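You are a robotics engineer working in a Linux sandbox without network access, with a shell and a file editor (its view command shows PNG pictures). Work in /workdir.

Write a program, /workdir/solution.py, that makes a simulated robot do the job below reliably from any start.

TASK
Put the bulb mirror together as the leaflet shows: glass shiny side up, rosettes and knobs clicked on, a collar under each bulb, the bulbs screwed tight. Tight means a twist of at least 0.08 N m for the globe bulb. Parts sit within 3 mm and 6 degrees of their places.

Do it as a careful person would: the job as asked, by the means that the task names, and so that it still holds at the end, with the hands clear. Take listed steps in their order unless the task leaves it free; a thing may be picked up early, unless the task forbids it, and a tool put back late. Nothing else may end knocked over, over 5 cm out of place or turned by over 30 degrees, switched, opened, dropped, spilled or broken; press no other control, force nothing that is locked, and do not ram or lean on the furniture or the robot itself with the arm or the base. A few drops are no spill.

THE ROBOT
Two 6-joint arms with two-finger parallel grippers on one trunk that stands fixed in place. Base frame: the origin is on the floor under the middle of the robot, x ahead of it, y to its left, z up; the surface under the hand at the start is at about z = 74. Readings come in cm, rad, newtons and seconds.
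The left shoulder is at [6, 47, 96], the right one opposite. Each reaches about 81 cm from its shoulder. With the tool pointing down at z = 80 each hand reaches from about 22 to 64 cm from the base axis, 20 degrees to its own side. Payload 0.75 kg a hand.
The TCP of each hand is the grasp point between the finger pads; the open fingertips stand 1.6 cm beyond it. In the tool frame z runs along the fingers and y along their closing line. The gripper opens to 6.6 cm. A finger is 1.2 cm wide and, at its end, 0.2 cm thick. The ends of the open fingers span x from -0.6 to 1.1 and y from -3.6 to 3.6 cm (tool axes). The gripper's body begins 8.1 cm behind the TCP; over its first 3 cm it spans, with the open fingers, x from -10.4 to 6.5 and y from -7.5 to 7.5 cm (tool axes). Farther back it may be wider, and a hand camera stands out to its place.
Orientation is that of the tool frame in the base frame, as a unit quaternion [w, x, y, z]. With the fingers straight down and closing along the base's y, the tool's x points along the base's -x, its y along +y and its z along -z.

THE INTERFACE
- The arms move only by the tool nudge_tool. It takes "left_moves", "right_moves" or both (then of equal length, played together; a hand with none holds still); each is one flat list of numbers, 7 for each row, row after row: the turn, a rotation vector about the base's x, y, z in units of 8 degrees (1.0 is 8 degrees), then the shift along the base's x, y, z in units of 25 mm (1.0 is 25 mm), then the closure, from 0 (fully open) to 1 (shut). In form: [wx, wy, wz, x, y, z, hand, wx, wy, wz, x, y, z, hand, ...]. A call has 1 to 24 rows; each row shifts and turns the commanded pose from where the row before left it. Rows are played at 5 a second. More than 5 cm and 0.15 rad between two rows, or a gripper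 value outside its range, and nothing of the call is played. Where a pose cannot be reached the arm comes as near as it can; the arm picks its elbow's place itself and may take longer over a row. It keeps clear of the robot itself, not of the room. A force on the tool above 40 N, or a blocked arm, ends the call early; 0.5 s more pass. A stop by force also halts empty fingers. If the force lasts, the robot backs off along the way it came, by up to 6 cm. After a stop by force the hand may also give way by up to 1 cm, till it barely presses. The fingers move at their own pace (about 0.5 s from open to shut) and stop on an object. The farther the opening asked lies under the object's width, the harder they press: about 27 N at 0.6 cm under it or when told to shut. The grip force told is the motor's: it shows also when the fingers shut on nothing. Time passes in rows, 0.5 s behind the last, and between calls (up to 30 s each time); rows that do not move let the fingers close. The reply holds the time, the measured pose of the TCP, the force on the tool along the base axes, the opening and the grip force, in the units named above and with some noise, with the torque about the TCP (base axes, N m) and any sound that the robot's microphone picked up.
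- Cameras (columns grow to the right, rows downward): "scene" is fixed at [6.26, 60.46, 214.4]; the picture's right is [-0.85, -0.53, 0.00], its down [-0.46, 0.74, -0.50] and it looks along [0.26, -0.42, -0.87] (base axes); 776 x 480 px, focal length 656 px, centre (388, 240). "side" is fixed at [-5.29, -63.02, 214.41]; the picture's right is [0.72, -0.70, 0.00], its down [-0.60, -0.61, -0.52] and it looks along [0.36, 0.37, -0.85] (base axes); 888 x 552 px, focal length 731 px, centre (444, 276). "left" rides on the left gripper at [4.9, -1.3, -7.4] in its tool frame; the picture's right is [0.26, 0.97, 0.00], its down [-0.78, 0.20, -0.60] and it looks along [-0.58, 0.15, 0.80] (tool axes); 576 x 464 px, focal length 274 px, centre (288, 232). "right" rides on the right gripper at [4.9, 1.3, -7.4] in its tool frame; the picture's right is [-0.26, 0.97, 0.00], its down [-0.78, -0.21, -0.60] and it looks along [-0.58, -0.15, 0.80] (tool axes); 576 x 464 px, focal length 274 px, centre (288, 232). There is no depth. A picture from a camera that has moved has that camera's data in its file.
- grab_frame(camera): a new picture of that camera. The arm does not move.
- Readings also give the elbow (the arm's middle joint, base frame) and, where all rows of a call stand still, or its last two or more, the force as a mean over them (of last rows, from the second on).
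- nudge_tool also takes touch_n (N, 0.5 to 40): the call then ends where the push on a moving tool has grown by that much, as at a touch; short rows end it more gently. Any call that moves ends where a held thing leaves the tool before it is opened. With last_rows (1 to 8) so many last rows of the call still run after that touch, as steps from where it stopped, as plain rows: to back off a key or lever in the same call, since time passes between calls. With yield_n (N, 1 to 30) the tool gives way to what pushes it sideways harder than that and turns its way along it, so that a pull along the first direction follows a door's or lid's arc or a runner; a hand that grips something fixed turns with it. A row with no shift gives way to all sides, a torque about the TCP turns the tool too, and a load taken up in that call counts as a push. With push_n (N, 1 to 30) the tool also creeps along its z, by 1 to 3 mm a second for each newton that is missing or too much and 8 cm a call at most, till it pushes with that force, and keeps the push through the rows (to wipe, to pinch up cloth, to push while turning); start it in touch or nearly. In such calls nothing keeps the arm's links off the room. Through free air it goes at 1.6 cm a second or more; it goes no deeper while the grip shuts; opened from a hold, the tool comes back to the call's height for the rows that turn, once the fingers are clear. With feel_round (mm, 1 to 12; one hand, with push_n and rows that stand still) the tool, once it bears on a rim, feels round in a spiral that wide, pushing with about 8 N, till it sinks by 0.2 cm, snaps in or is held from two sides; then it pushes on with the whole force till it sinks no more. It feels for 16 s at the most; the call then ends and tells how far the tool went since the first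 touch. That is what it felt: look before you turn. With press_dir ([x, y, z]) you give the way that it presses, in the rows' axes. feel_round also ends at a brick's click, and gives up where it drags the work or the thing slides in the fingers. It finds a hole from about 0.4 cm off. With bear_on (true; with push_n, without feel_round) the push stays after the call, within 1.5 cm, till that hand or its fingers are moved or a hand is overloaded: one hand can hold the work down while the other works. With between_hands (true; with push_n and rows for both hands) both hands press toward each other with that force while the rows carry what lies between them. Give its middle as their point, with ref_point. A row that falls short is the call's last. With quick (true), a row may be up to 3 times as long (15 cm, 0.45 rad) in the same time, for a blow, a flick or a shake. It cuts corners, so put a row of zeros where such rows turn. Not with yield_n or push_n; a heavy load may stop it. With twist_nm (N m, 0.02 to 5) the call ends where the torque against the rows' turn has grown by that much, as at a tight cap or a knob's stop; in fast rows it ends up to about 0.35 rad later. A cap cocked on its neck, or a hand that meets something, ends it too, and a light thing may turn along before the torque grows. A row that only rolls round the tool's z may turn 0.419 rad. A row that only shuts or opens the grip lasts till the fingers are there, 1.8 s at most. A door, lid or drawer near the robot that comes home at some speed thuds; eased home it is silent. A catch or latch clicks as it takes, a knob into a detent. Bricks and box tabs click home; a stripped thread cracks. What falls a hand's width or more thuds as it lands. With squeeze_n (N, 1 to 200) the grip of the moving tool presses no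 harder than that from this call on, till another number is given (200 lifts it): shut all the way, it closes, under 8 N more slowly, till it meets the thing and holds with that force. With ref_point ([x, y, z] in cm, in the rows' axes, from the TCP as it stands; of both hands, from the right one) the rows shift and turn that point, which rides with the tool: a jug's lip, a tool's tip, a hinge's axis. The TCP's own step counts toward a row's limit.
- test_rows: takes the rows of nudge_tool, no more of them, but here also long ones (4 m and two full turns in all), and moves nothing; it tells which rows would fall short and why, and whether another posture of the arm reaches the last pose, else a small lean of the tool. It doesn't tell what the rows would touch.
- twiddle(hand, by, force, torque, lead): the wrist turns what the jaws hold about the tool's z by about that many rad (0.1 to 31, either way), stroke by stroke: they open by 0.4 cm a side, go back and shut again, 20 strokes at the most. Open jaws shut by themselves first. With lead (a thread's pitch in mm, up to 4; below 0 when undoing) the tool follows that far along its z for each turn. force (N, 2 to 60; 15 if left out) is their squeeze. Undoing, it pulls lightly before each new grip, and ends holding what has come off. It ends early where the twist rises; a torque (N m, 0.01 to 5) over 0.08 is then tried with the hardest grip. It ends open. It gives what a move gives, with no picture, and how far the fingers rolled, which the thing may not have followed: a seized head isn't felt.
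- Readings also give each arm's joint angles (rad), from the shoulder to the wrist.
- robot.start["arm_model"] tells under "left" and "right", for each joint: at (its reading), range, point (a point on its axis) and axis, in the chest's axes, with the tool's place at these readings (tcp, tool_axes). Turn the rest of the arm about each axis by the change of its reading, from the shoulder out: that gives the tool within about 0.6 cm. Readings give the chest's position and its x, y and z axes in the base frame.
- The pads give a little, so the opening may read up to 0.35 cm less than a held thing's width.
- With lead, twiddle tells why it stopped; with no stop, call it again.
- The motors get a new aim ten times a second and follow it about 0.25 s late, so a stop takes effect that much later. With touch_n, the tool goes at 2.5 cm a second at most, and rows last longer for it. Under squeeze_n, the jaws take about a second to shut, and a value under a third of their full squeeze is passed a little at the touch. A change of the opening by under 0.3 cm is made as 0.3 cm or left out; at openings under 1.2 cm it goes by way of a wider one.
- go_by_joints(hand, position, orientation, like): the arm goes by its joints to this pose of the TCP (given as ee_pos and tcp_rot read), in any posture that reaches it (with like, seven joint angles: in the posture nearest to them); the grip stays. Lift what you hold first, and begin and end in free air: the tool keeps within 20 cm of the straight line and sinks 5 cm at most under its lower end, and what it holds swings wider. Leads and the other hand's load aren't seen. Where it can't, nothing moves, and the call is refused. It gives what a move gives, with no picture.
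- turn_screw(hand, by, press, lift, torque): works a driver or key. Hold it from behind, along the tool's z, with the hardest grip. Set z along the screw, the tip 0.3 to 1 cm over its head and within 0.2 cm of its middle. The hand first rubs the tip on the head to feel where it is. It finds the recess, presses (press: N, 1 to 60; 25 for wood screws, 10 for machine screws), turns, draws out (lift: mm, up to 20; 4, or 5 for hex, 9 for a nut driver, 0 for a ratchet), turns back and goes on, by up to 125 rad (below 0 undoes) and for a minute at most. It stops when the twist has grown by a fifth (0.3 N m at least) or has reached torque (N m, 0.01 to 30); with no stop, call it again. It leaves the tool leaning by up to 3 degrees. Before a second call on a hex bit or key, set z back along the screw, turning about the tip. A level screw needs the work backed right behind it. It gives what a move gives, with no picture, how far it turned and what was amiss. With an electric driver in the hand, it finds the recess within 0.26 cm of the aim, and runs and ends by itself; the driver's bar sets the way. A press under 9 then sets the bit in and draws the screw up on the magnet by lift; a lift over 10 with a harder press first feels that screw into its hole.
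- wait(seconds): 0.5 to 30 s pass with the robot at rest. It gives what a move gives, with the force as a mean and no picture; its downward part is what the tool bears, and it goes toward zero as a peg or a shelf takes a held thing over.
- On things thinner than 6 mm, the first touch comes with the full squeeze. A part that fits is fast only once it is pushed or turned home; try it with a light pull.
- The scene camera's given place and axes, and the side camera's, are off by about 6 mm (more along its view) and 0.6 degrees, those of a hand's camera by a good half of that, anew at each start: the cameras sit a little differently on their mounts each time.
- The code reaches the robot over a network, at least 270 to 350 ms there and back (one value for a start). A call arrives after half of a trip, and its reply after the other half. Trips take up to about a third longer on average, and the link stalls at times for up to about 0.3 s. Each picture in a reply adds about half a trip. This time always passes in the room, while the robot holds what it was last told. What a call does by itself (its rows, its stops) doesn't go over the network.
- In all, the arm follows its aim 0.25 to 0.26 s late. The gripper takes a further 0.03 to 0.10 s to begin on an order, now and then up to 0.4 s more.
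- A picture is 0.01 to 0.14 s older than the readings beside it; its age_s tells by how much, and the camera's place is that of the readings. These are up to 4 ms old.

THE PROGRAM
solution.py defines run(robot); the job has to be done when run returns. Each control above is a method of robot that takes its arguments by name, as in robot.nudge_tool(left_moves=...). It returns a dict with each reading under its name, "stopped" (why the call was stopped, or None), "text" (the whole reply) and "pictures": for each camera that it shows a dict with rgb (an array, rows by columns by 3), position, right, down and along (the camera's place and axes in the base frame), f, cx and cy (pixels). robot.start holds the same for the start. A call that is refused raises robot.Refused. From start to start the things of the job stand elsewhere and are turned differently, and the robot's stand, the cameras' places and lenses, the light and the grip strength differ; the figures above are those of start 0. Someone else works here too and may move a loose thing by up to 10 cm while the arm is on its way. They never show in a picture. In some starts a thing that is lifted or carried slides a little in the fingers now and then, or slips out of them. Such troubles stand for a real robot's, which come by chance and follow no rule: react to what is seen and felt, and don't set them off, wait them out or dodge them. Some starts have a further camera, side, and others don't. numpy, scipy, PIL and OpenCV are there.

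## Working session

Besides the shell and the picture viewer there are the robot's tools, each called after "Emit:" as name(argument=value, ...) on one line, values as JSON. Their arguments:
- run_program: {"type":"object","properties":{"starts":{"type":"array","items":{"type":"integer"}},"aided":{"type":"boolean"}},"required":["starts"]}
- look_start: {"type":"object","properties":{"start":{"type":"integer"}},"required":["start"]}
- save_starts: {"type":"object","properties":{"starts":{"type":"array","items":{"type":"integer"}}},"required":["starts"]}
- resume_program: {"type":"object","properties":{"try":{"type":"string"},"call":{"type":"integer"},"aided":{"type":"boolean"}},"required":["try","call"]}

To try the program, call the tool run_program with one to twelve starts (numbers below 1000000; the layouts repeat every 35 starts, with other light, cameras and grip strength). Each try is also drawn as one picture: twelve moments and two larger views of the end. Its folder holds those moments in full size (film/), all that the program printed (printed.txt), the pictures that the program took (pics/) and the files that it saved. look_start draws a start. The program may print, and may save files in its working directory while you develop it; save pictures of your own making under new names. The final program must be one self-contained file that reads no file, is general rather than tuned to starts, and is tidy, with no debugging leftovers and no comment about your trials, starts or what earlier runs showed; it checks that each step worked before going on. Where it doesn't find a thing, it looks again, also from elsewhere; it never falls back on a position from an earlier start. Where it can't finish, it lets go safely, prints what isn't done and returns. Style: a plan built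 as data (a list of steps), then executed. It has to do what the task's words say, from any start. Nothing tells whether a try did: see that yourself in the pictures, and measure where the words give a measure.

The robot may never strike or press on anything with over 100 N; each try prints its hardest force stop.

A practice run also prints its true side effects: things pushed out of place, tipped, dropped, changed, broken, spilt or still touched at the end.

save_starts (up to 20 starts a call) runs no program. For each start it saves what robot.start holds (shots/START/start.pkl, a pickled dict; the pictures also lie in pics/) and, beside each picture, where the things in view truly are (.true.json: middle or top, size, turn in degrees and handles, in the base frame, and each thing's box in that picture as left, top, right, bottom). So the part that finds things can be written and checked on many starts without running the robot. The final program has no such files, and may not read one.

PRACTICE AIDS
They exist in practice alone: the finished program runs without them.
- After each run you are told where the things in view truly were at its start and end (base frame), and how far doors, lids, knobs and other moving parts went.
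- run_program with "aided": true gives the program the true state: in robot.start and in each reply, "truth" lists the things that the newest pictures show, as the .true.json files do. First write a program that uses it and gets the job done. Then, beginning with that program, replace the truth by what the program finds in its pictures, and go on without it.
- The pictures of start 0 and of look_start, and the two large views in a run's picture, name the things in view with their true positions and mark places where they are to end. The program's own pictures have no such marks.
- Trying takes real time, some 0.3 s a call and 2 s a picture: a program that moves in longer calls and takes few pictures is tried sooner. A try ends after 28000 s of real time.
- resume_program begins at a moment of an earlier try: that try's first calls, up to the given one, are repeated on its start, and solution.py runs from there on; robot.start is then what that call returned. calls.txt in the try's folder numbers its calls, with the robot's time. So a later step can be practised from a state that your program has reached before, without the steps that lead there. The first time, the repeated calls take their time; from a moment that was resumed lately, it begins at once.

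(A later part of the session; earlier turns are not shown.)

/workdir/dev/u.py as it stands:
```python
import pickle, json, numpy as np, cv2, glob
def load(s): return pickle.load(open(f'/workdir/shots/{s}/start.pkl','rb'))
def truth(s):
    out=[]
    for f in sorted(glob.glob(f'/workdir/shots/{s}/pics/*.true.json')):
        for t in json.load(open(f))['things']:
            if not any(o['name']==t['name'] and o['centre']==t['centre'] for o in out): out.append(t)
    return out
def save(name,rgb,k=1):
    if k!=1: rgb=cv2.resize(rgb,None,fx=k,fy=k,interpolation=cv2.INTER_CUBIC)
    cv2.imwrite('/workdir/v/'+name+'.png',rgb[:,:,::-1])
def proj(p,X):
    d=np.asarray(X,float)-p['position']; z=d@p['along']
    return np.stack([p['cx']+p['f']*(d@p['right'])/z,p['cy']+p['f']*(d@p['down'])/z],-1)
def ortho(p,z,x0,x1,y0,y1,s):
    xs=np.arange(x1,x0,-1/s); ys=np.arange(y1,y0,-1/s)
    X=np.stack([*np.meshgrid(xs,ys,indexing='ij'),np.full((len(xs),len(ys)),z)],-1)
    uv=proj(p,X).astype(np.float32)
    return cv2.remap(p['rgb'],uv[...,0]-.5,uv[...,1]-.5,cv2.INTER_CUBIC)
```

View /workdir/v/lay0.png

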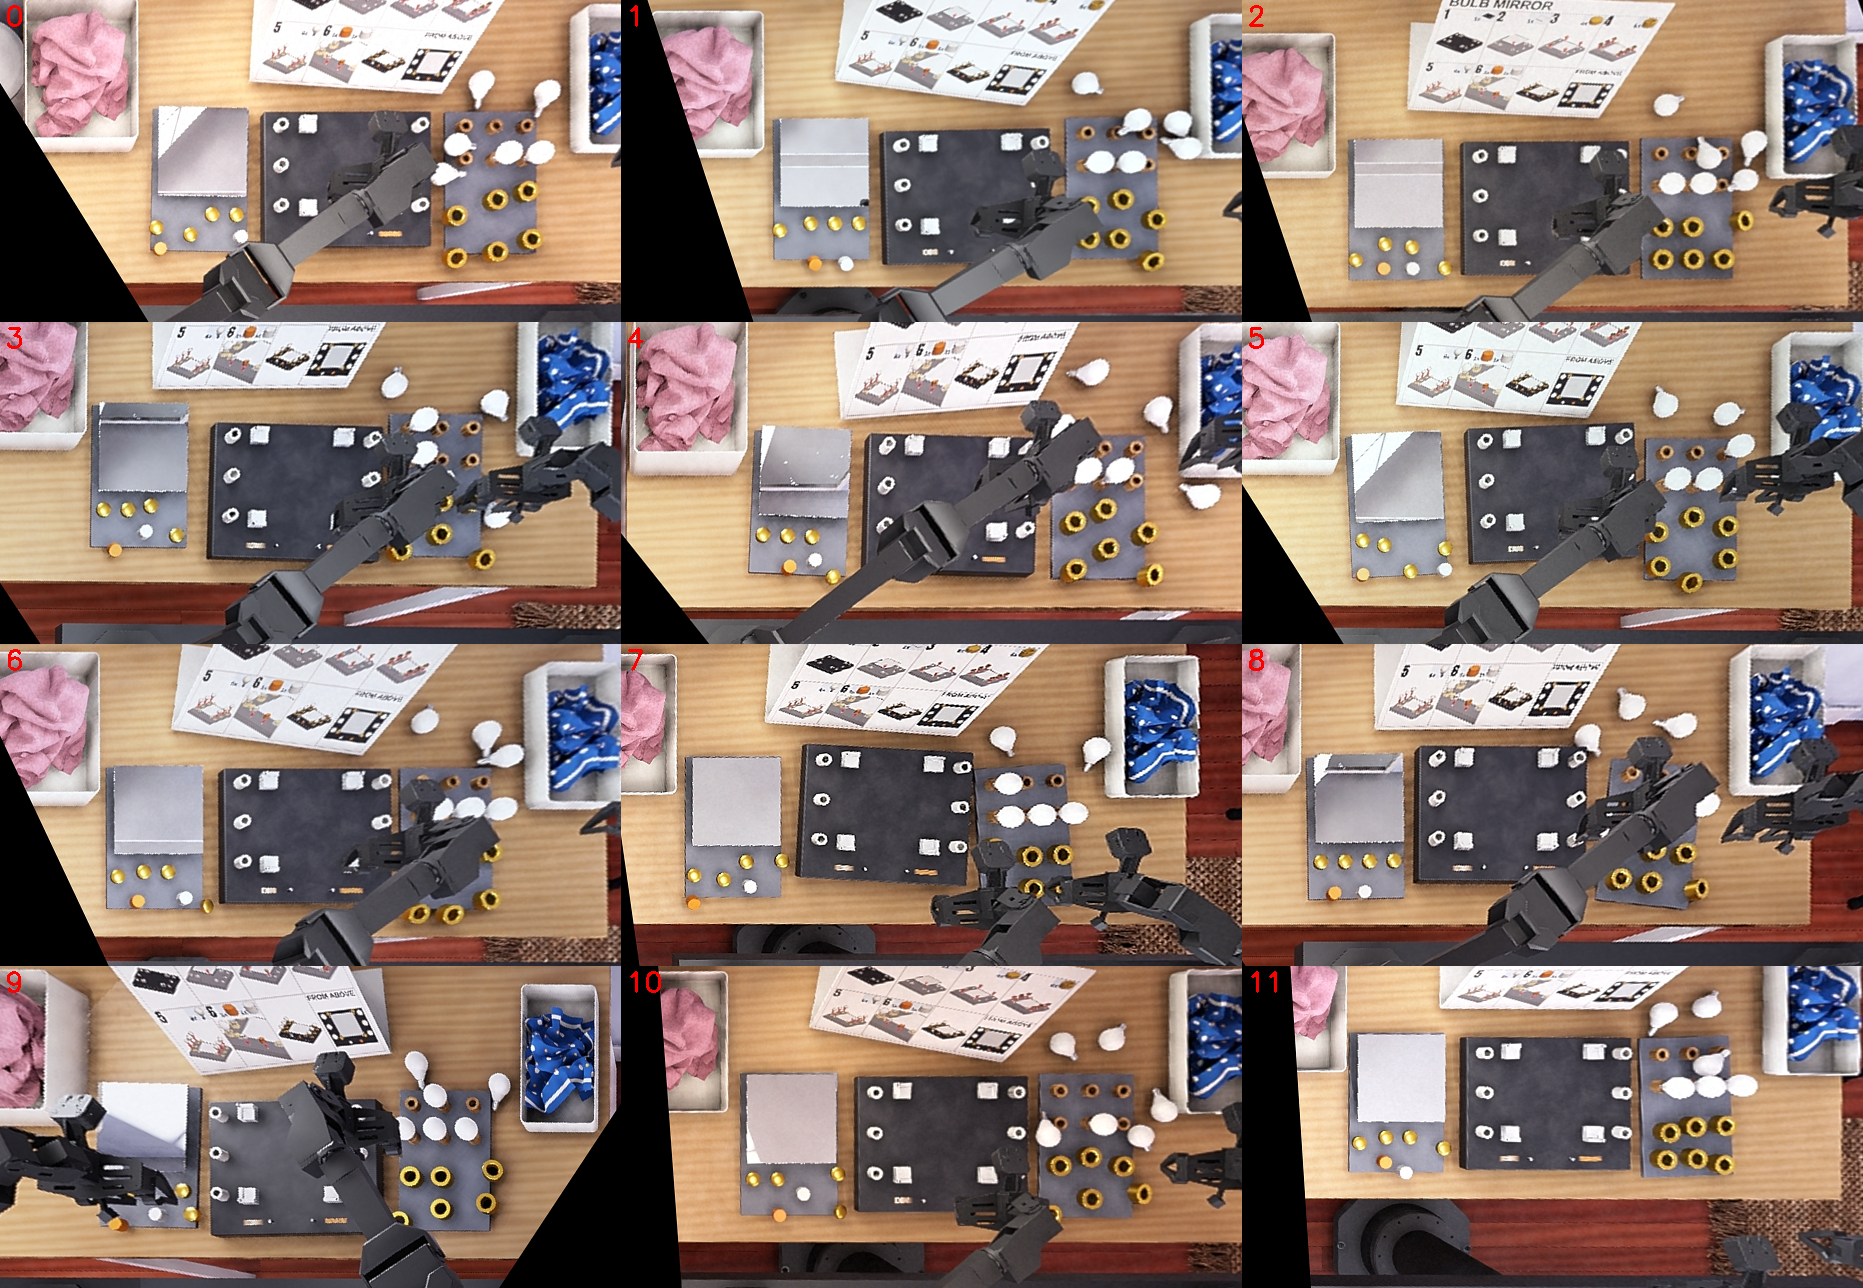

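View /workdir/v/lay1.png

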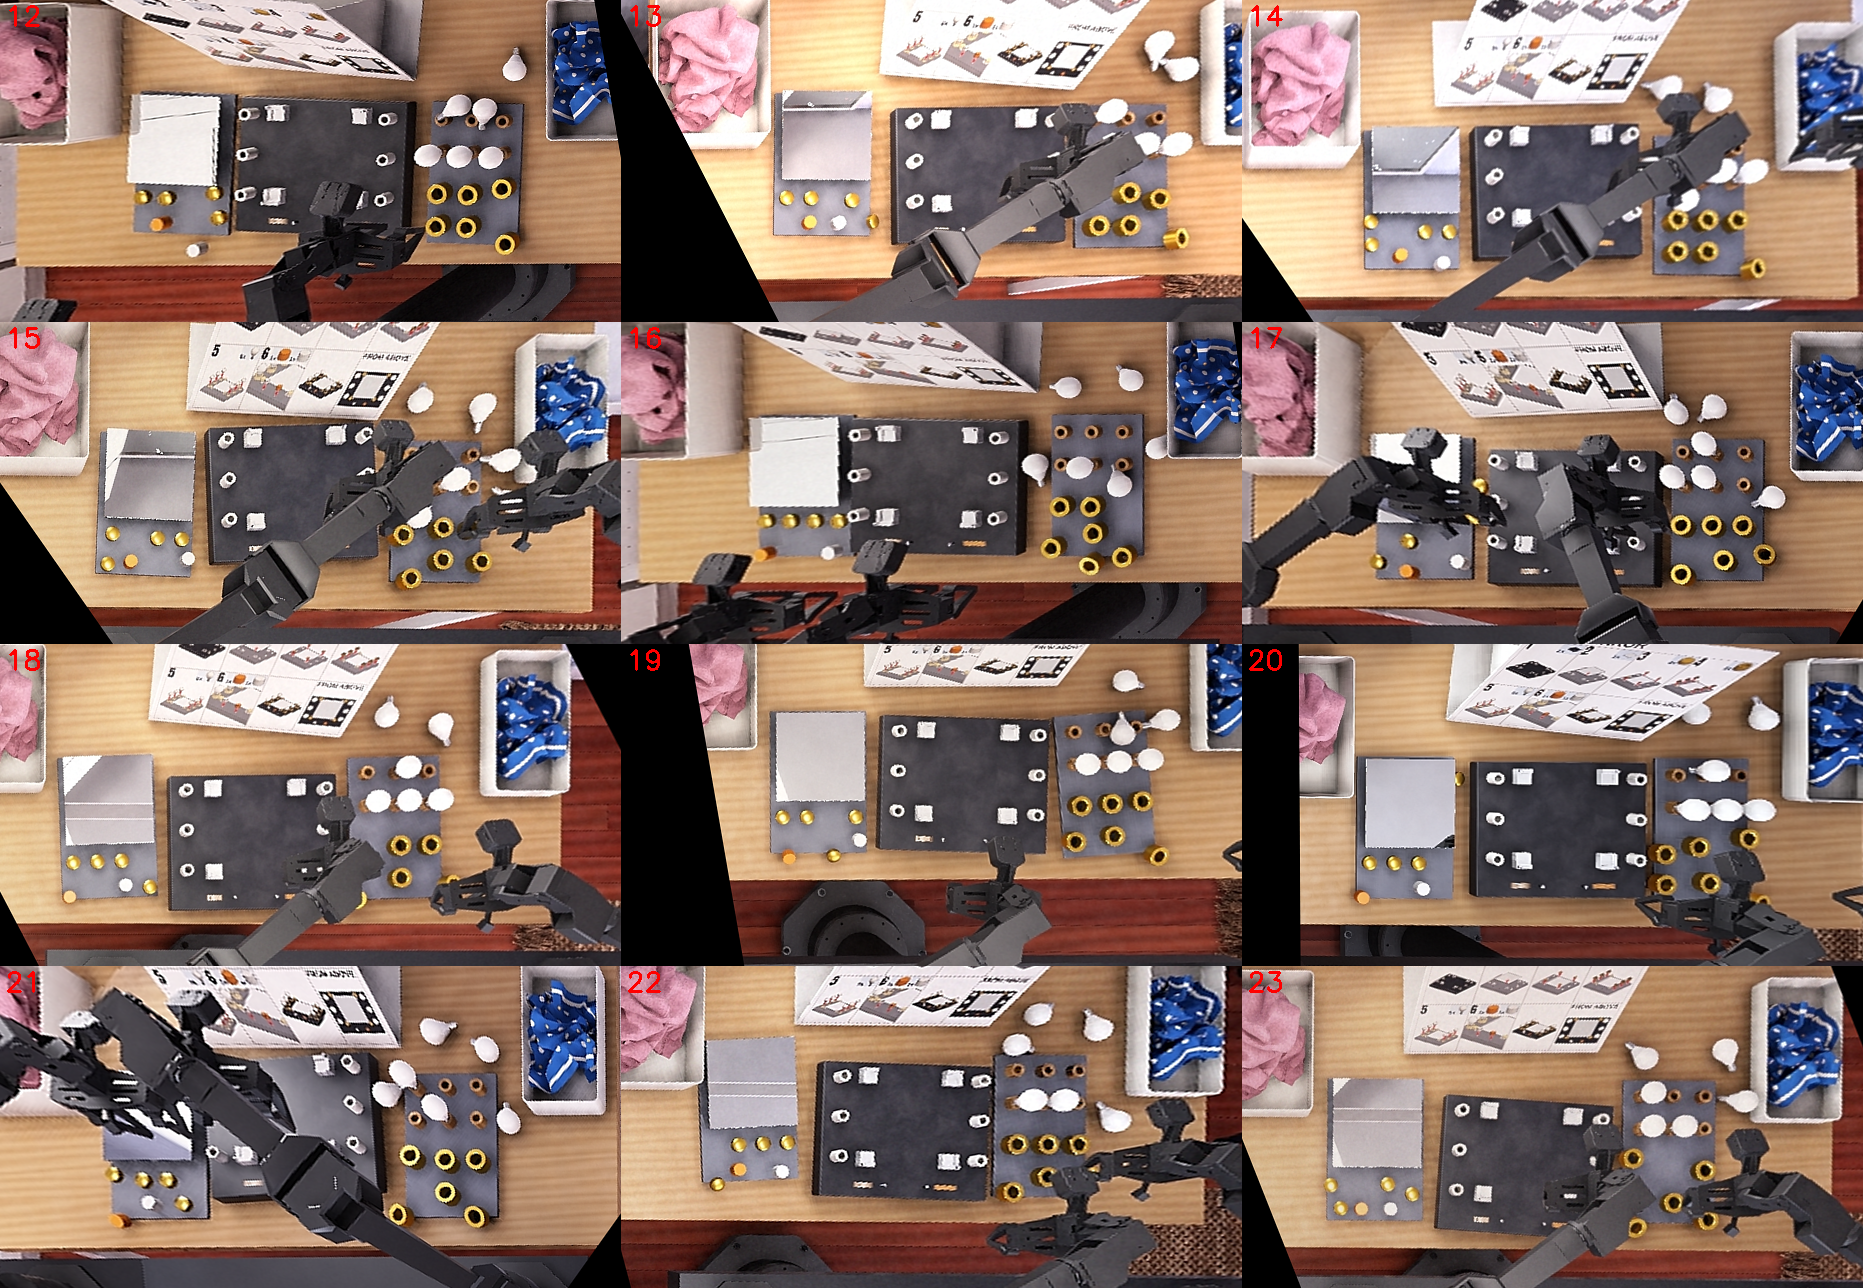

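View /workdir/v/lay2.png

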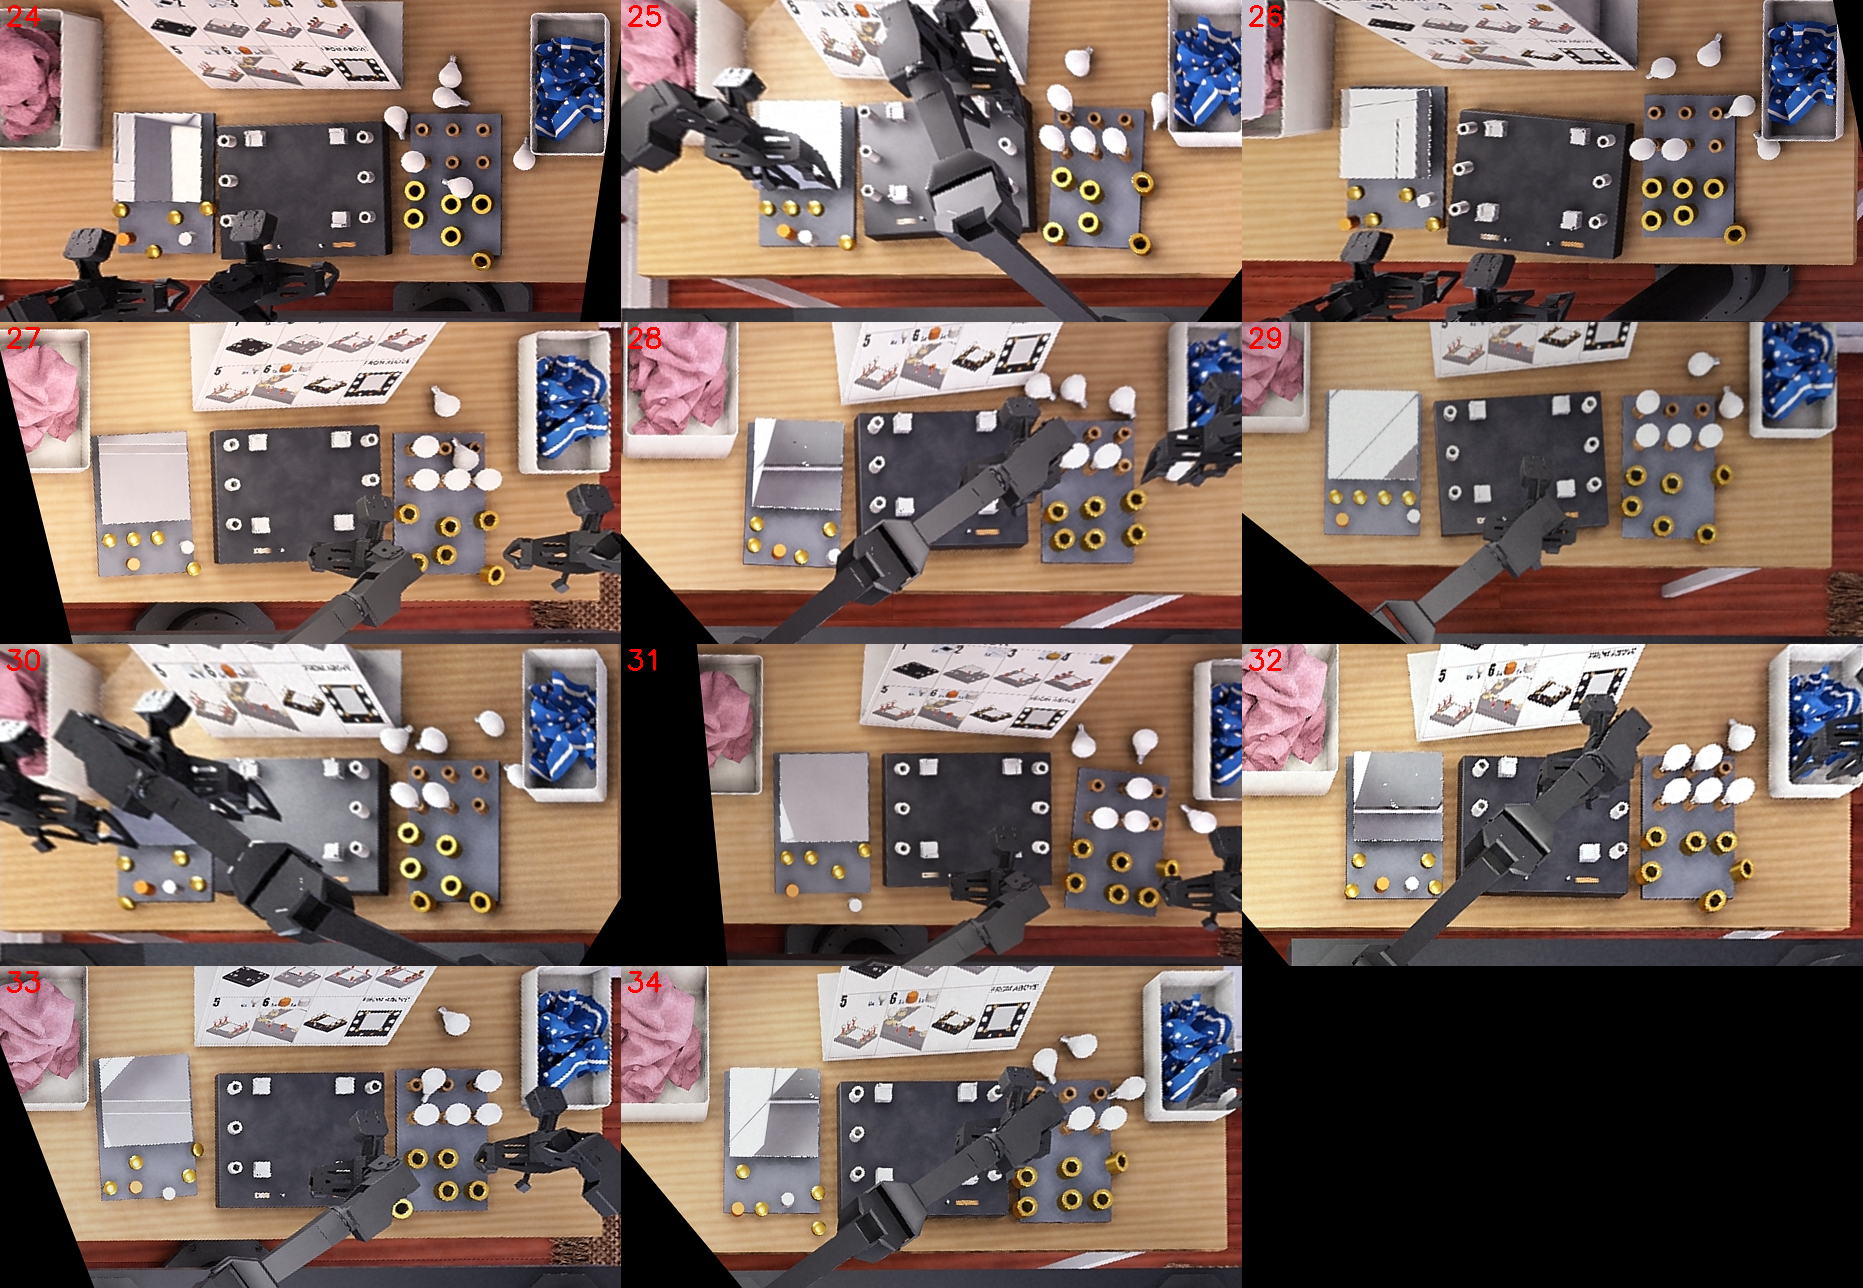

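```bash
cd /workdir; python3 - <<'E'
import sys; sys.path.insert(0,'dev')
from u import *
for s in range(35):
    d=load(s); T=truth(s)
    fr=[t for t in T if 'frame' in t['name']][0]
    am=d['arm_model']
    print(s,'sh',am['left']['point'][1],am['right']['point'][1],d['chest position'][2],'fr',fr['centre'][:2],'sc',d['pictures']['scene']['position'].round(0),d['pictures']['scene']['rgb'].shape[:2],d['pictures']['left']['f'],d['pictures']['right']['f'],d['pictures']['left']['rgb'].shape[:2])
    print('    B',' '.join('(%.0f,%.0f,%.1f t%d y%d)'%(*t['centre'],t['tilt'],t['yaw']) for t in T if t['name']=='globe bulb' and t['tilt']>2),'| C',[t['tilt'] for t in T if t['name']=='bulb collar' and t['tilt']],'R',[t['tilt'] for t in T if 'ros' in t['name'] and t['tilt']])
E
```

```text
0 sh [6.0, 47.0, 0.0] [6.0, -47.0, 0.0] 96.0 fr [45.3, -5.1] sc [  6.  60. 214.] (480, 776) 274.0 274.0 (464, 576)
    B (52,-30,76.5 t71 y-165) (65,-34,75.7 t71 y-179) (63,-48,76.0 t81 y160) (46,-27,76.2 t89 y-97) | C [17] R []
1 sh [6.0, 47.0, 0.0] [6.0, -47.0, 0.0] 96.0 fr [43.0, -4.7] sc [ 28.  71. 215.] (480, 776) 274.0 274.0 (464, 576)
    B (67,-32,75.7 t71 y-107) (58,-40,77.2 t94 y-54) (58,-52,75.7 t71 y-134) (54,-52,75.7 t71 y-163) | C [22] R []
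2 sh [6.0, 47.0, 0.0] [6.0, -47.0, 0.0] 96.01 fr [40.0, 4.3] sc [ 27.  70. 226.] (480, 776) 274.0 274.0 (464, 576)
    B (63,-24,75.7 t71 y-65) (52,-30,76.6 t73 y-23) (53,-41,75.7 t71 y173) (45,-38,76.6 t103 y-65) | C [16] R []
3 sh [6.0, 47.0, 0.0] [6.0, -47.0, 0.0] 95.99 fr [47.6, 8.6] sc [ -7.  97. 234.] (480, 776) 274.0 274.0 (464, 576)
    B (72,-13,75.7 t71 y-22) (66,-35,75.7 t71 y-61) (51,-21,76.5 t71 y116) (44,-34,75.7 t71 y122) | C [15] R []
4 sh [6.0, 47.0, 0.0] [6.0, -47.0, 0.0] 96.0 fr [44.7, 0.4] sc [-28.  84. 221.] (480, 776) 274.0 274.0 (464, 576)
    B (62,-23,76.2 t61 y-1) (73,-29,75.7 t71 y-177) (64,-45,75.7 t71 y-140) (47,-53,75.7 t71 y55) | C [16] R []
5 sh [6.0, 47.0, 0.0] [6.0, -47.0, 0.0] 95.99 fr [47.8, 3.7] sc [  5.  69. 215.] (480, 776) 274.0 274.0 (464, 576)
    B (68,-20,75.7 t71 y9) (66,-35,75.7 t71 y-73) | C [20] R []
6 sh [6.0, 47.0, 0.0] [6.0, -47.0, 0.0] 96.0 fr [45.0, 4.3] sc [ 13.  86. 200.] (480, 776) 274.0 274.0 (464, 576)
    B (66,-36,75.7 t71 y-163) (62,-38,75.7 t71 y-10) (71,-22,75.7 t71 y-31) | C [17, 15] R []
7 sh [6.0, 47.0, 0.0] [6.0, -47.0, 0.0] 95.99 fr [47.6, 14.0] sc [ 48.  94. 221.] (480, 776) 274.0 274.0 (464, 576)
    B (63,-12,75.7 t71 y-142) (61,-32,75.7 t71 y58) | C [] R []
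8 sh [6.0, 47.0, 0.0] [6.0, -47.0, 0.0] 96.01 fr [46.7, 15.6] sc [-14. 105. 231.] (480, 776) 274.0 274.0 (464, 576)
    B (62,-4,75.7 t71 y13) (71,-12,75.7 t71 y16) (66,-22,75.7 t71 y72) (44,-6,76.0 t81 y113) | C [20] R []
9 sh [6.0, 47.0, 0.0] [6.0, -47.0, 0.0] 96.02 fr [42.6, 4.0] sc [  2. -76. 201.] (480, 776) 274.0 274.0 (464, 576)
    B (64,-22,75.7 t71 y-169) (60,-39,75.7 t71 y162) | C [18] R []
10 sh [6.0, 47.0, 0.0] [6.0, -47.0, 0.0] 96.01 fr [45.0, 4.3] sc [ 55.  71. 227.] (480, 776) 274.0 274.0 (464, 576)
    B (66,-22,75.7 t71 y-131) (68,-33,75.7 t71 y-48) (53,-42,75.7 t71 y172) (48,-18,76.5 t71 y3) (46,-38,76.3 t61 y-119) | C [19] R []
11 sh [6.0, 47.0, 0.0] [6.0, -47.0, 0.0] 96.0 fr [55.0, 4.3] sc [ 66.  98. 204.] (480, 776) 274.0 274.0 (464, 576)
    B (64,-32,77.1 t94 y129) (74,-21,75.7 t71 y162) (77,-32,75.7 t71 y-44) | C [] R []
12 sh [6.0, 47.0, 0.0] [6.0, -47.0, 0.0] 95.99 fr [50.8, -0.9] sc [  77. -105.  192.] (480, 776) 274.0 274.0 (464, 576)
    B (73,-42,75.7 t71 y5) (63,-29,77.1 t93 y-57) (62,-36,76.5 t71 y91) | C [] R []
13 sh [6.0, 47.0, 0.0] [6.0, -47.0, 0.0] 96.0 fr [45.0, -5.7] sc [  8.  74. 200.] (480, 776) 274.0 274.0 (464, 576)
    B (68,-48,75.7 t71 y-28) (71,-45,75.7 t71 y142) | C [18] R []
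14 sh [6.0, 47.0, 0.0] [6.0, -47.0, 0.0] 95.99 fr [45.9, 0.1] sc [-23.  97. 219.] (480, 776) 274.0 274.0 (464, 576)
    B (68,-35,75.7 t71 y16) (50,-21,76.0 t81 y145) (69,-23,75.7 t71 y67) (45,-28,76.5 t71 y-113) | C [16] R []
15 sh [6.0, 47.0, 0.0] [6.0, -47.0, 0.0] 96.01 fr [48.0, 5.3] sc [ -3.  73. 204.] (480, 776) 274.0 274.0 (464, 576)
    B (70,-23,75.7 t71 y-21) (56,-40,76.0 t81 y83) (66,-36,75.7 t71 y-180) (44,-23,76.5 t71 y-144) (48,-43,75.7 t71 y140) | C [] R []
16 sh [6.0, 47.0, 0.0] [6.0, -47.0, 0.0] 96.0 fr [50.2, 0.9] sc [  74. -110.  193.] (480, 776) 274.0 274.0 (464, 576)
    B (72,-26,75.7 t71 y86) (74,-40,75.7 t71 y51) (59,-48,75.7 t71 y-126) (53,-20,75.7 t71 y102) (52,-38,76.5 t71 y72) | C [15] R []
17 sh [6.0, 47.0, 0.0] [6.0, -47.0, 0.0] 95.99 fr [42.4, -2.5] sc [  -9. -109.  220.] (480, 776) 274.0 274.0 (464, 576)
    B (66,-31,75.7 t71 y118) (67,-24,75.7 t71 y19) (47,-44,76.0 t81 y-160) | C [17] R []
18 sh [6.0, 47.0, 0.0] [6.0, -47.0, 0.0] 96.01 fr [41.0, 15.4] sc [ 18.  72. 228.] (480, 776) 274.0 274.0 (464, 576)
    B (70,-14,75.7 t71 y-20) (65,-26,75.7 t71 y-149) | C [17, 17] R []
19 sh [6.0, 47.0, 0.0] [6.0, -47.0, 0.0] 96.0 fr [54.4, -4.6] sc [ 58.  60. 230.] (480, 776) 274.0 274.0 (464, 576)
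    B (66,-39,76.5 t71 y28) (76,-41,75.7 t71 y-104) (68,-47,76.0 t81 y105) | C [16] R []
20 sh [6.0, 47.0, 0.0] [6.0, -47.0, 0.0] 95.98 fr [45.0, 4.3] sc [ 61.  99. 207.] (480, 776) 274.0 274.0 (464, 576)
    B (70,-39,75.7 t71 y1) (72,-25,75.7 t71 y-13) | C [14] R []
21 sh [6.0, 47.0, 0.0] [6.0, -47.0, 0.0] 96.0 fr [48.2, 5.4] sc [ -26. -106.  205.] (480, 776) 274.0 274.0 (464, 576)
    B (69,-26,75.7 t71 y-56) (65,-35,75.7 t71 y54) (56,-16,76.0 t81 y66) (50,-40,75.7 t71 y-79) | C [15, 22] R []
22 sh [6.0, 47.0, 0.0] [6.0, -47.0, 0.0] 95.98 fr [48.2, 9.7] sc [ 32. 121. 231.] (480, 776) 274.0 274.0 (464, 576)
    B (67,-16,75.7 t71 y-98) (72,-32,75.7 t71 y14) (74,-20,75.7 t71 y-60) (52,-36,75.7 t71 y128) | C [] R [27]
23 sh [6.0, 47.0, 0.0] [6.0, -47.0, 0.0] 96.0 fr [41.2, 9.5] sc [ 28.  69. 228.] (480, 776) 274.0 274.0 (464, 576)
    B (66,-16,75.7 t71 y43) (66,-34,75.7 t71 y101) (56,-36,75.7 t71 y172) | C [17] R []
24 sh [6.0, 47.0, 0.0] [6.0, -47.0, 0.0] 95.99 fr [43.5, 4.8] sc [ 47. -86. 214.] (480, 776) 274.0 274.0 (464, 576)
    B (70,-27,75.7 t71 y-26) (58,-15,75.7 t71 y91) (63,-27,75.7 t71 y-1) (45,-28,76.5 t71 y162) (52,-43,75.7 t71 y-98) | C [18] R []
25 sh [6.0, 47.0, 0.0] [6.0, -47.0, 0.0] 95.98 fr [50.9, -0.8] sc [ -27. -103.  207.] (480, 776) 274.0 274.0 (464, 576)
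    B (75,-30,75.7 t71 y-26) (63,-47,75.7 t71 y-94) | C [17, 14] R []
26 sh [6.0, 47.0, 0.0] [6.0, -47.0, 0.0] 96.0 fr [46.4, 3.7] sc [ 80. -99. 203.] (480, 776) 274.0 274.0 (464, 576)
    B (76,-33,75.7 t71 y-18) (71,-21,75.7 t71 y115) (63,-39,76.0 t81 y25) (55,-44,75.7 t71 y-174) | C [17] R []
27 sh [6.0, 47.0, 0.0] [6.0, -47.0, 0.0] 96.01 fr [47.0, 4.5] sc [ 39.  76. 226.] (480, 776) 274.0 274.0 (464, 576)
    B (68,-28,75.7 t71 y24) (56,-31,76.5 t71 y-61) | C [14] R []
28 sh [6.0, 47.0, 0.0] [6.0, -47.0, 0.0] 96.0 fr [51.6, 0.2] sc [-25.  78. 228.] (480, 776) 274.0 274.0 (464, 576)
    B (72,-22,75.7 t71 y161) (71,-29,75.7 t71 y-130) (68,-40,75.7 t71 y-111) (55,-49,75.7 t71 y-160) | C [] R []
29 sh [6.0, 47.0, 0.0] [6.0, -47.0, 0.0] 95.99 fr [54.9, 9.9] sc [  6.  40. 231.] (480, 776) 274.0 274.0 (464, 576)
    B (69,-35,75.7 t71 y4) (77,-30,75.7 t71 y-73) | C [16] R []
30 sh [6.0, 47.0, 0.0] [6.0, -47.0, 0.0] 96.01 fr [45.2, 4.9] sc [ -20. -115.  204.] (480, 776) 274.0 274.0 (464, 576)
    B (65,-16,75.7 t71 y48) (64,-23,75.7 t71 y92) (68,-36,75.7 t71 y64) (57,-42,75.7 t71 y158) | C [21, 20] R [26]
31 sh [6.0, 47.0, 0.0] [6.0, -47.0, 0.0] 95.99 fr [46.9, -4.8] sc [ 53.  59. 229.] (480, 776) 274.0 274.0 (464, 576)
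    B (64,-30,75.7 t71 y0) (63,-43,75.7 t71 y177) (48,-55,75.7 t71 y164) | C [19] R []
32 sh [6.0, 47.0, 0.0] [6.0, -47.0, 0.0] 96.0 fr [44.4, 4.8] sc [-31.  87. 225.] (480, 776) 274.0 274.0 (464, 576)
    B (65,-37,75.7 t71 y-41) | C [17, 17] R []
33 sh [6.0, 47.0, 0.0] [6.0, -47.0, 0.0] 95.99 fr [45.0, 4.3] sc [ 29.  65. 228.] (480, 776) 274.0 274.0 (464, 576)
    B (71,-29,75.7 t71 y36) (56,-24,76.5 t72 y-158) | C [19] R []
34 sh [6.0, 47.0, 0.0] [6.0, -47.0, 0.0] 96.0 fr [45.0, 4.3] sc [ -6.  60. 211.] (480, 776) 274.0 274.0 (464, 576)
    B (57,-40,76.0 t81 y109) (63,-23,76.0 t81 y-154) (68,-30,75.7 t71 y56) (46,-19,77.1 t93 y144) | C [22] R []
```

```bash
cd /workdir; cat > solution.py <<'E'
import numpy as np, time, os
from scipy.spatial.transform import Rotation as Rot
def quat(R):
    q=Rot.from_matrix(R).as_quat(); return [float(q[3]),float(q[0]),float(q[1]),float(q[2])]
def tool(az,tilt,roll=0):
    R0=np.diag([-1.,1,-1])
    return Rot.from_euler('z',az,degrees=True).as_matrix()@Rot.from_euler('y',-tilt,degrees=True).as_matrix()@R0@Rot.from_euler('z',roll,degrees=True).as_matrix()
def run(robot):
    print(os.getcwd(),os.listdir('.'),[a for a in dir(robot) if a[0]!='_'])
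    print(robot.start.keys())
    def show(n,r,full=False):
        print(n,round(time.time()-t0,1),r['text'] if full else {k:r[k] for k in ('t','left_ee_pos','left_tcp_rot','left_ft_force','left_width','stopped')},list(r['pictures']))
    t0=time.time()
    r=robot.nudge_tool(left_moves=[0]*7); show('zero',r,True)
    for i in range(3):
        r=robot.nudge_tool(left_moves=[0]*7); show('zero',r)
    r=robot.nudge_tool(left_moves=[0,0,0,0,1,0,0]*8); show('y+20',r)
    for i in range(3):
        r=robot.nudge_tool(left_moves=[0]*7); show('zero',r)
    for i in range(8):
        r=robot.nudge_tool(left_moves=[0,0,0,.04,0,0,0]); show('x+.1',r)
    for i in range(8):
        r=robot.nudge_tool(left_moves=[0,0,0,0,0,-.04,0]); show('z-.1',r)
    r=robot.test_rows(left_moves=[0,0,0,16,0,0,0]); print(r['text'], r.keys())
    for p,R in [((33,26,84),tool(0,50)),((45,8,84),tool(-40,25)),((33,2,84),tool(-50,25))]:
        try:
            r=robot.go_by_joints(hand='left',position=list(p),orientation=quat(R)); show('go',r,True)
            r=robot.grab_frame(camera='left'); show('pic',r)
        except robot.Refused as e: print('refused',e)
    r=robot.go_by_joints(hand='left',position=[35,8,100],orientation=quat(tool(-90,90,0))); show('go',r)
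    r=robot.go_by_joints(hand='right',position=[40,-8,108],orientation=quat(tool(90,30,0))); show('go',r)
    r=robot.grab_frame(camera='right'); show('pic',r)
    r=robot.grab_frame(camera='left'); show('pic',r)
    r=robot.grab_frame(camera='scene'); show('pic',r)
    r=robot.grab_frame(camera='side'); show('pic',r)
E
```

```text
(no output)
```

Emit:
run_program(starts=[0], aided=true)

```text
start 0: the program crashed; ended at 30 s after 27 calls; force stops 0; side effects: none; picture: runs/003_start0/film.png
truly, at the start (base frame, cm): bulb mirror frame middle [45.3, -5.1, 76.8], turned -90.0 degrees; square looking glass middle [51.3, 26.0, 76.8], turned -91.0 degrees; bulb collar middle [37.4, -28.8, 75.9], turned -65.0 degrees; bulb collar middle [40.8, -37.5, 75.9], turned -90.0 degrees; bulb collar middle [42.6, -44.1, 75.9], turned -21.0 degrees; bulb collar middle [28.5, -28.8, 75.6], turned 130.0 degrees; bulb collar middle [29.6, -37.5, 75.9], turned 6.0 degrees; bulb collar middle [32.3, -45.0, 75.9], turned 160.0 degrees; globe bulb middle [52.5, -30.1, 76.5], turned -165.0 degrees; globe bulb middle [64.8, -34.5, 75.7], turned -179.0 degrees; globe bulb middle [62.6, -48.1, 76.0], turned 160.0 degrees; globe bulb middle [46.4, -27.2, 76.2], turned -97.0 degrees; globe bulb middle [49.8, -37.5, 78.6], turned -90.0 degrees; globe bulb middle [49.8, -44.1, 78.6], turned -90.0 degrees; corner rosette middle [35.3, 35.7, 75.5], turned -166.0 degrees; corner rosette middle [33.8, 28.3, 75.5], turned -169.0 degrees
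truly, at the end (base frame, cm): bulb mirror frame middle [45.3, -5.1, 76.8], turned -90.0 degrees; square looking glass middle [51.3, 26.0, 76.8], turned -91.0 degrees; bulb collar middle [37.4, -28.8, 75.9], turned -65.0 degrees; bulb collar middle [40.8, -37.5, 75.9], turned -90.0 degrees; bulb collar middle [42.6, -44.1, 75.9], turned -21.0 degrees; bulb collar middle [28.5, -28.8, 75.6], turned 130.0 degrees; bulb collar middle [29.6, -37.5, 75.9], turned 6.0 degrees; bulb collar middle [32.3, -45.0, 75.9], turned 160.0 degrees; globe bulb middle [52.5, -30.1, 76.5], turned -165.0 degrees; globe bulb middle [64.8, -34.5, 75.7], turned -179.0 degrees; globe bulb middle [62.6, -48.1, 76.0], turned 160.0 degrees; globe bulb middle [46.4, -27.2, 76.2], turned -97.0 degrees; globe bulb middle [49.8, -37.5, 78.6], turned -90.0 degrees; globe bulb middle [49.8, -44.1, 78.6], turned -90.0 degrees; corner rosette middle [35.3, 35.7, 75.5], turned -166.0 degrees; corner rosette middle [33.8, 28.3, 75.5], turned -169.0 degrees
': 21.6, 'left_ee_pos': [35.54, 25.25, 100.46], 'left_tcp_rot': [-0.005, 0.003, 1.0, 0.003], 'left_ft_force': [-1.6, 0.2, 0.9], 'left_width': 6.59, 'stopped': None} []
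z-.1 12.0 {'t': 22.7, 'left_ee_pos': [35.58, 25.22, 100.45], 'left_tcp_rot': [-0.004, 0.003, 1.0, 0.003], 'left_ft_force': [-0.2, -0.3, 0.8], 'left_width': 6.59, 'stopped': None} []
z-.1 12.5 {'t': 23.7, 'left_ee_pos': [35.59, 25.2, 100.41], 'left_tcp_rot': [-0.004, 0.003, 1.0, 0.002], 'left_ft_force': [0.0, -0.7, 1.2], 'left_width': 6.59, 'stopped': None} []
z-.1 13.1 {'t': 24.8, 'left_ee_pos': [35.6, 25.2, 100.36], 'left_tcp_rot': [-0.003, 0.003, 1.0, 0.002], 'left_ft_force': [0.3, -1.7, 0.4], 'left_width': 6.59, 'stopped': None} []
z-.1 13.6 {'t': 25.8, 'left_ee_pos': [35.56, 25.23, 100.19], 'left_tcp_rot': [-0.004, 0.003, 1.0, 0.002], 'left_ft_force': [-0.4, -0.1, 2.0], 'left_width': 6.59, 'stopped': None} []
left hand would fall short: row 1 (row 1: the arm is stretched; short by 18.9 cm and 0.0 rad; no clear posture reaches the last pose from here) dict_keys(['stopped', 'text', 'left hand would fall short', 'truth', 'pictures'])
go 15.5 t: 29.5
left_ee_pos: [33.09, 26.03, 83.81]
left_tcp_rot: [0.419, -0.004, 0.908, -0.001]
left_ft_force: [0.6, -0.5, 0.9]
left_moment: [-0.02, 0.07, -0.07]
left_width: 6.59
left_gripper_force: 0.1
left_joint angles: [1.056, 0.202, 0.0, 2.519, 1.456, -0.73, -0.555]
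left_elbow: [11.9, 36.71, 124.2]
right_ee_pos: [40.68, -42.49, 104.04]
right_tcp_rot: [-0.01, 0.0, 1.0, -0.001]
right_ft_force: [1.0, 0.3, 0.8]
right_moment: [-0.05, 0.0, 0.01]
right_width: 6.59
right_gripper_force: 0.1
right_joint angles: [0.129, -0.017, 0.0, 1.658, 0.0, 1.52, 0.127]
right_elbow: [11.4, -46.29, 126.09]
chest position: [-0.0, -0.0, 96.0]
chest axes: [[1.0, 0.0, 0.0], [0.0, 1.0, 0.0], [0.0, 0.0, 1.0]] []
Traceback (most recent call last):
  File "solution.py", line 28, in run
    r=robot.grab_frame(camera='left'); show('pic',r)
                                       ~~~~^^^^^^^^^
  File "solution.py", line 12, in show
    print(n,round(time.time()-t0,1),r['text'] if full else {k:r[k] for k in ('t','left_ee_pos','left_tcp_rot','left_ft_force','left_width','stopped')},list(r['pictures']))
                                                              ~^^^
KeyError: 't'
```

```bash
cd /workdir; ls -R runs | head -40; cut -c1-220 runs/003_start0/printed.txt | head -52; head -5 runs/003_start0/calls.txt | cut -c1-200
```

```text
runs:
003_start0

runs/003_start0:
calls.txt
film
film.png
pics
printed.txt
solution.py

runs/003_start0/film:
00_0s.png
01_6s.png
02_6s.png
03_11s.png
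04_11s.png
05_17s.png
06_17s.png
07_22s.png
08_22s.png
09_29s.png
10_29s.png
11_30s.png

runs/003_start0/pics:
000_left.json
000_left.png
000_right.json
000_right.png
000_scene.json
000_scene.png
000_side.json
000_side.png
032_left.json
032_left.png
/workdir/runs/003_start0 ['.link', 'solution.py', 'printed.txt', 'pics'] ['Refused', 'start']
dict_keys(['stopped', 'text', 't', 'left_ee_pos', 'left_tcp_rot', 'left_ft_force', 'left_moment', 'left_width', 'left_gripper_force', 'left_joint angles', 'left_elbow', 'right_ee_pos', 'right_tcp_rot', 'right_ft_force', 
zero 0.4 t: 0.9
left_ee_pos: [34.87, 5.36, 100.08]
left_tcp_rot: [-0.008, 0.002, 1.0, 0.009]
left_ft_force: [-1.1, 0.9, 0.0]
left_mean force: [-0.39, 0.52, -0.48]
left_moment: [-0.02, -0.01, -0.01]
left_width: 6.59
left_gripper_force: 0.0
left_joint angles: [0.963, 0.571, 0.0, 0.93, 0.002, 1.665, 0.96]
left_elbow: [18.11, 29.59, 117.98]
right_ee_pos: [40.69, -42.45, 104.07]
right_tcp_rot: [-0.01, 0.0, 1.0, -0.001]
right_ft_force: [0.2, 1.5, 0.9]
right_mean force: [0.24, 0.14, 0.1]
right_moment: [0.0, 0.0, 0.0]
right_width: 6.59
right_gripper_force: 0.1
right_joint angles: [0.129, -0.017, 0.0, 1.656, 0.0, 1.522, 0.127]
right_elbow: [11.4, -46.29, 126.09]
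left joints allow a turn about the tool's z of: [4.014, -2.094]
chest position: [-0.0, -0.0, 96.0]
chest axes: [[1.0, 0.0, 0.0], [0.0, 1.0, 0.0], [0.0, 0.0, 1.0]] []
zero 0.9 {'t': 1.9, 'left_ee_pos': [34.87, 5.36, 100.08], 'left_tcp_rot': [-0.008, 0.002, 1.0, 0.009], 'left_ft_force': [-0.2, 0.2, -0.9], 'left_width': 6.59, 'stopped': None} []
zero 1.4 {'t': 2.9, 'left_ee_pos': [34.87, 5.36, 100.08], 'left_tcp_rot': [-0.008, 0.002, 1.0, 0.009], 'left_ft_force': [0.4, 0.6, -0.3], 'left_width': 6.59, 'stopped': None} []
zero 1.8 {'t': 4.0, 'left_ee_pos': [34.87, 5.36, 100.08], 'left_tcp_rot': [-0.008, 0.002, 1.0, 0.009], 'left_ft_force': [-0.3, 1.3, -0.1], 'left_width': 6.59, 'stopped': None} []
y+20 3.0 {'t': 6.4, 'left_ee_pos': [34.83, 25.03, 100.46], 'left_tcp_rot': [-0.01, 0.002, 1.0, 0.007], 'left_ft_force': [2.3, -2.7, 0.9], 'left_width': 6.59, 'stopped': None} []
zero 3.8 {'t': 7.4, 'left_ee_pos': [34.79, 25.07, 100.45], 'left_tcp_rot': [-0.01, 0.002, 1.0, 0.007], 'left_ft_force': [2.8, -2.9, 1.1], 'left_width': 6.59, 'stopped': None} []
zero 4.4 {'t': 8.4, 'left_ee_pos': [34.78, 25.08, 100.44], 'left_tcp_rot': [-0.01, 0.002, 1.0, 0.007], 'left_ft_force': [1.7, -2.1, 1.0], 'left_width': 6.59, 'stopped': None} []
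zero 4.9 {'t': 9.4, 'left_ee_pos': [34.8, 25.09, 100.43], 'left_tcp_rot': [-0.01, 0.002, 1.0, 0.007], 'left_ft_force': [2.6, -2.2, 0.5], 'left_width': 6.59, 'stopped': None} []
x+.1 5.4 {'t': 10.4, 'left_ee_pos': [34.81, 25.15, 100.42], 'left_tcp_rot': [-0.011, 0.004, 1.0, 0.007], 'left_ft_force': [0.7, -1.8, 0.0], 'left_width': 6.59, 'stopped': None} []
x+.1 5.8 {'t': 11.4, 'left_ee_pos': [34.88, 25.18, 100.42], 'left_tcp_rot': [-0.01, 0.004, 1.0, 0.007], 'left_ft_force': [1.7, -2.0, 1.6], 'left_width': 6.59, 'stopped': None} []
x+.1 6.6 {'t': 12.5, 'left_ee_pos': [34.9, 25.21, 100.42], 'left_tcp_rot': [-0.009, 0.004, 1.0, 0.006], 'left_ft_force': [0.7, -1.0, -1.2], 'left_width': 6.59, 'stopped': None} []
x+.1 7.0 {'t': 13.5, 'left_ee_pos': [34.92, 25.31, 100.41], 'left_tcp_rot': [-0.011, 0.003, 1.0, 0.007], 'left_ft_force': [-2.0, 0.9, -1.4], 'left_width': 6.59, 'stopped': None} []
x+.1 7.5 {'t': 14.5, 'left_ee_pos': [34.96, 25.33, 100.46], 'left_tcp_rot': [-0.011, 0.003, 1.0, 0.007], 'left_ft_force': [-2.1, 0.6, -1.3], 'left_width': 6.59, 'stopped': None} []
x+.1 8.1 {'t': 15.6, 'left_ee_pos': [35.02, 25.35, 100.48], 'left_tcp_rot': [-0.011, 0.003, 1.0, 0.007], 'left_ft_force': [-3.1, 1.4, -2.2], 'left_width': 6.59, 'stopped': None} []
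x+.1 8.7 {'t': 16.6, 'left_ee_pos': [35.2, 25.36, 100.58], 'left_tcp_rot': [-0.009, 0.004, 1.0, 0.005], 'left_ft_force': [-3.1, 1.5, -1.1], 'left_width': 6.59, 'stopped': None} []
x+.1 9.3 {'t': 17.6, 'left_ee_pos': [35.24, 25.38, 100.58], 'left_tcp_rot': [-0.009, 0.004, 1.0, 0.005], 'left_ft_force': [-3.6, 1.0, -1.1], 'left_width': 6.59, 'stopped': None} []
z-.1 9.8 {'t': 18.6, 'left_ee_pos': [35.33, 25.35, 100.55], 'left_tcp_rot': [-0.009, 0.004, 1.0, 0.005], 'left_ft_force': [-1.6, 2.0, -1.1], 'left_width': 6.59, 'stopped': None} []
z-.1 10.3 {'t': 19.6, 'left_ee_pos': [35.4, 25.35, 100.54], 'left_tcp_rot': [-0.007, 0.004, 1.0, 0.004], 'left_ft_force': [-1.3, 0.3, 0.2], 'left_width': 6.59, 'stopped': None} []
z-.1 10.7 {'t': 20.6, 'left_ee_pos': [35.47, 25.3, 100.55], 'left_tcp_rot': [-0.006, 0.004, 1.0, 0.004], 'left_ft_force': [-1.7, -0.4, 0.9], 'left_width': 6.59, 'stopped': None} []
z-.1 11.2 {'t': 21.6, 'left_ee_pos': [35.54, 25.25, 100.46], 'left_tcp_rot': [-0.005, 0.003, 1.0, 0.003], 'left_ft_force': [-1.6, 0.2, 0.9], 'left_width': 6.59, 'stopped': None} []
z-.1 12.0 {'t': 22.7, 'left_ee_pos': [35.58, 25.22, 100.45], 'left_tcp_rot': [-0.004, 0.003, 1.0, 0.003], 'left_ft_force': [-0.2, -0.3, 0.8], 'left_width': 6.59, 'stopped': None} []
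z-.1 12.5 {'t': 23.7, 'left_ee_pos': [35.59, 25.2, 100.41], 'left_tcp_rot': [-0.004, 0.003, 1.0, 0.002], 'left_ft_force': [0.0, -0.7, 1.2], 'left_width': 6.59, 'stopped': None} []
z-.1 13.1 {'t': 24.8, 'left_ee_pos': [35.6, 25.2, 100.36], 'left_tcp_rot': [-0.003, 0.003, 1.0, 0.002], 'left_ft_force': [0.3, -1.7, 0.4], 'left_width': 6.59, 'stopped': None} []
z-.1 13.6 {'t': 25.8, 'left_ee_pos': [35.56, 25.23, 100.19], 'left_tcp_rot': [-0.004, 0.003, 1.0, 0.002], 'left_ft_force': [-0.4, -0.1, 2.0], 'left_width': 6.59, 'stopped': None} []
left hand would fall short: row 1 (row 1: the arm is stretched; short by 18.9 cm and 0.0 rad; no clear posture reaches the last pose from here) dict_keys(['stopped', 'text', 'left hand would fall short', 'truth', 'pictur
go 15.5 t: 29.5
left_ee_pos: [33.09, 26.03, 83.81]
left_tcp_rot: [0.419, -0.004, 0.908, -0.001]
left_ft_force: [0.6, -0.5, 0.9]
1 0.9 s nudge_tool
2 1.9 s nudge_tool
3 2.9 s nudge_tool
4 4.0 s nudge_tool
5 6.4 s nudge_tool
```

```bash
cd /workdir; cat > dev/lib0.py <<'E'
import numpy as np, time, os, pickle
from scipy.spatial.transform import Rotation as Rot
def quat(R):
    q=Rot.from_matrix(R).as_quat(); return [float(q[3]),float(q[0]),float(q[1]),float(q[2])]
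def mat(q): return Rot.from_quat([q[1],q[2],q[3],q[0]]).as_matrix()
def tool(az,tilt,roll=0):
    R0=np.diag([-1.,1,-1])
    return Rot.from_euler('z',az,degrees=True).as_matrix()@Rot.from_euler('y',-tilt,degrees=True).as_matrix()@R0@Rot.from_euler('z',roll,degrees=True).as_matrix()
class Log:
    def __init__(s,robot):
        s.r=robot; s.Refused=robot.Refused; s.start=robot.start; s.f=open('log.pkl','wb'); s.put('start',{},robot.start)
    def put(s,n,k,r):
        r=dict(r); r['pictures']={c:dict(p) for c,p in r.get('pictures',{}).items()}
        pickle.dump((n,k,r),s.f); s.f.flush()
    def __getattr__(s,n):
        def f(**k):
            r=getattr(s.r,n)(**k); s.put(n,k,r); return r
        return f
def readlog(d):
    out=[]
    with open(f'{d}/log.pkl','rb') as f:
        while True:
            try: out.append(pickle.load(f))
            except Exception: return out
E
cat > solution.py <<'E'
import sys; sys.path.insert(0,'/workdir/dev')
from lib0 import *
def run(robot):
    robot=Log(robot)
    t0=time.time()
    def go(h,p,R,cams):
        try:
            r=robot.go_by_joints(hand=h,position=list(p),orientation=quat(R)); print(h,p,r[h+'_ee_pos'],r['t'],round(time.time()-t0,1))
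            for c in cams: r=robot.grab_frame(camera=c); print(c,list(r),round(time.time()-t0,1))
        except robot.Refused as e: print('refused',p,e)
    go('left',(33,26,88),tool(0,50),['left'])
    go('left',(32,24,80),tool(0,40),['left'])
    go('left',(35,24,92),tool(0,30),[])
    go('left',(40,6,86),tool(-40,25),['left'])
    go('left',(32,-1,84),tool(-50,25),['left'])
    go('left',(35,8,100),tool(-90,90,0),[])
    go('right',(44,-36,88),tool(0,20),['right'])
    go('right',(40,-8,108),tool(90,30),['right','left','scene','side'])
    go('right',(48,0,102),tool(110,30),['right'])
E
```

```text
(no output)
```

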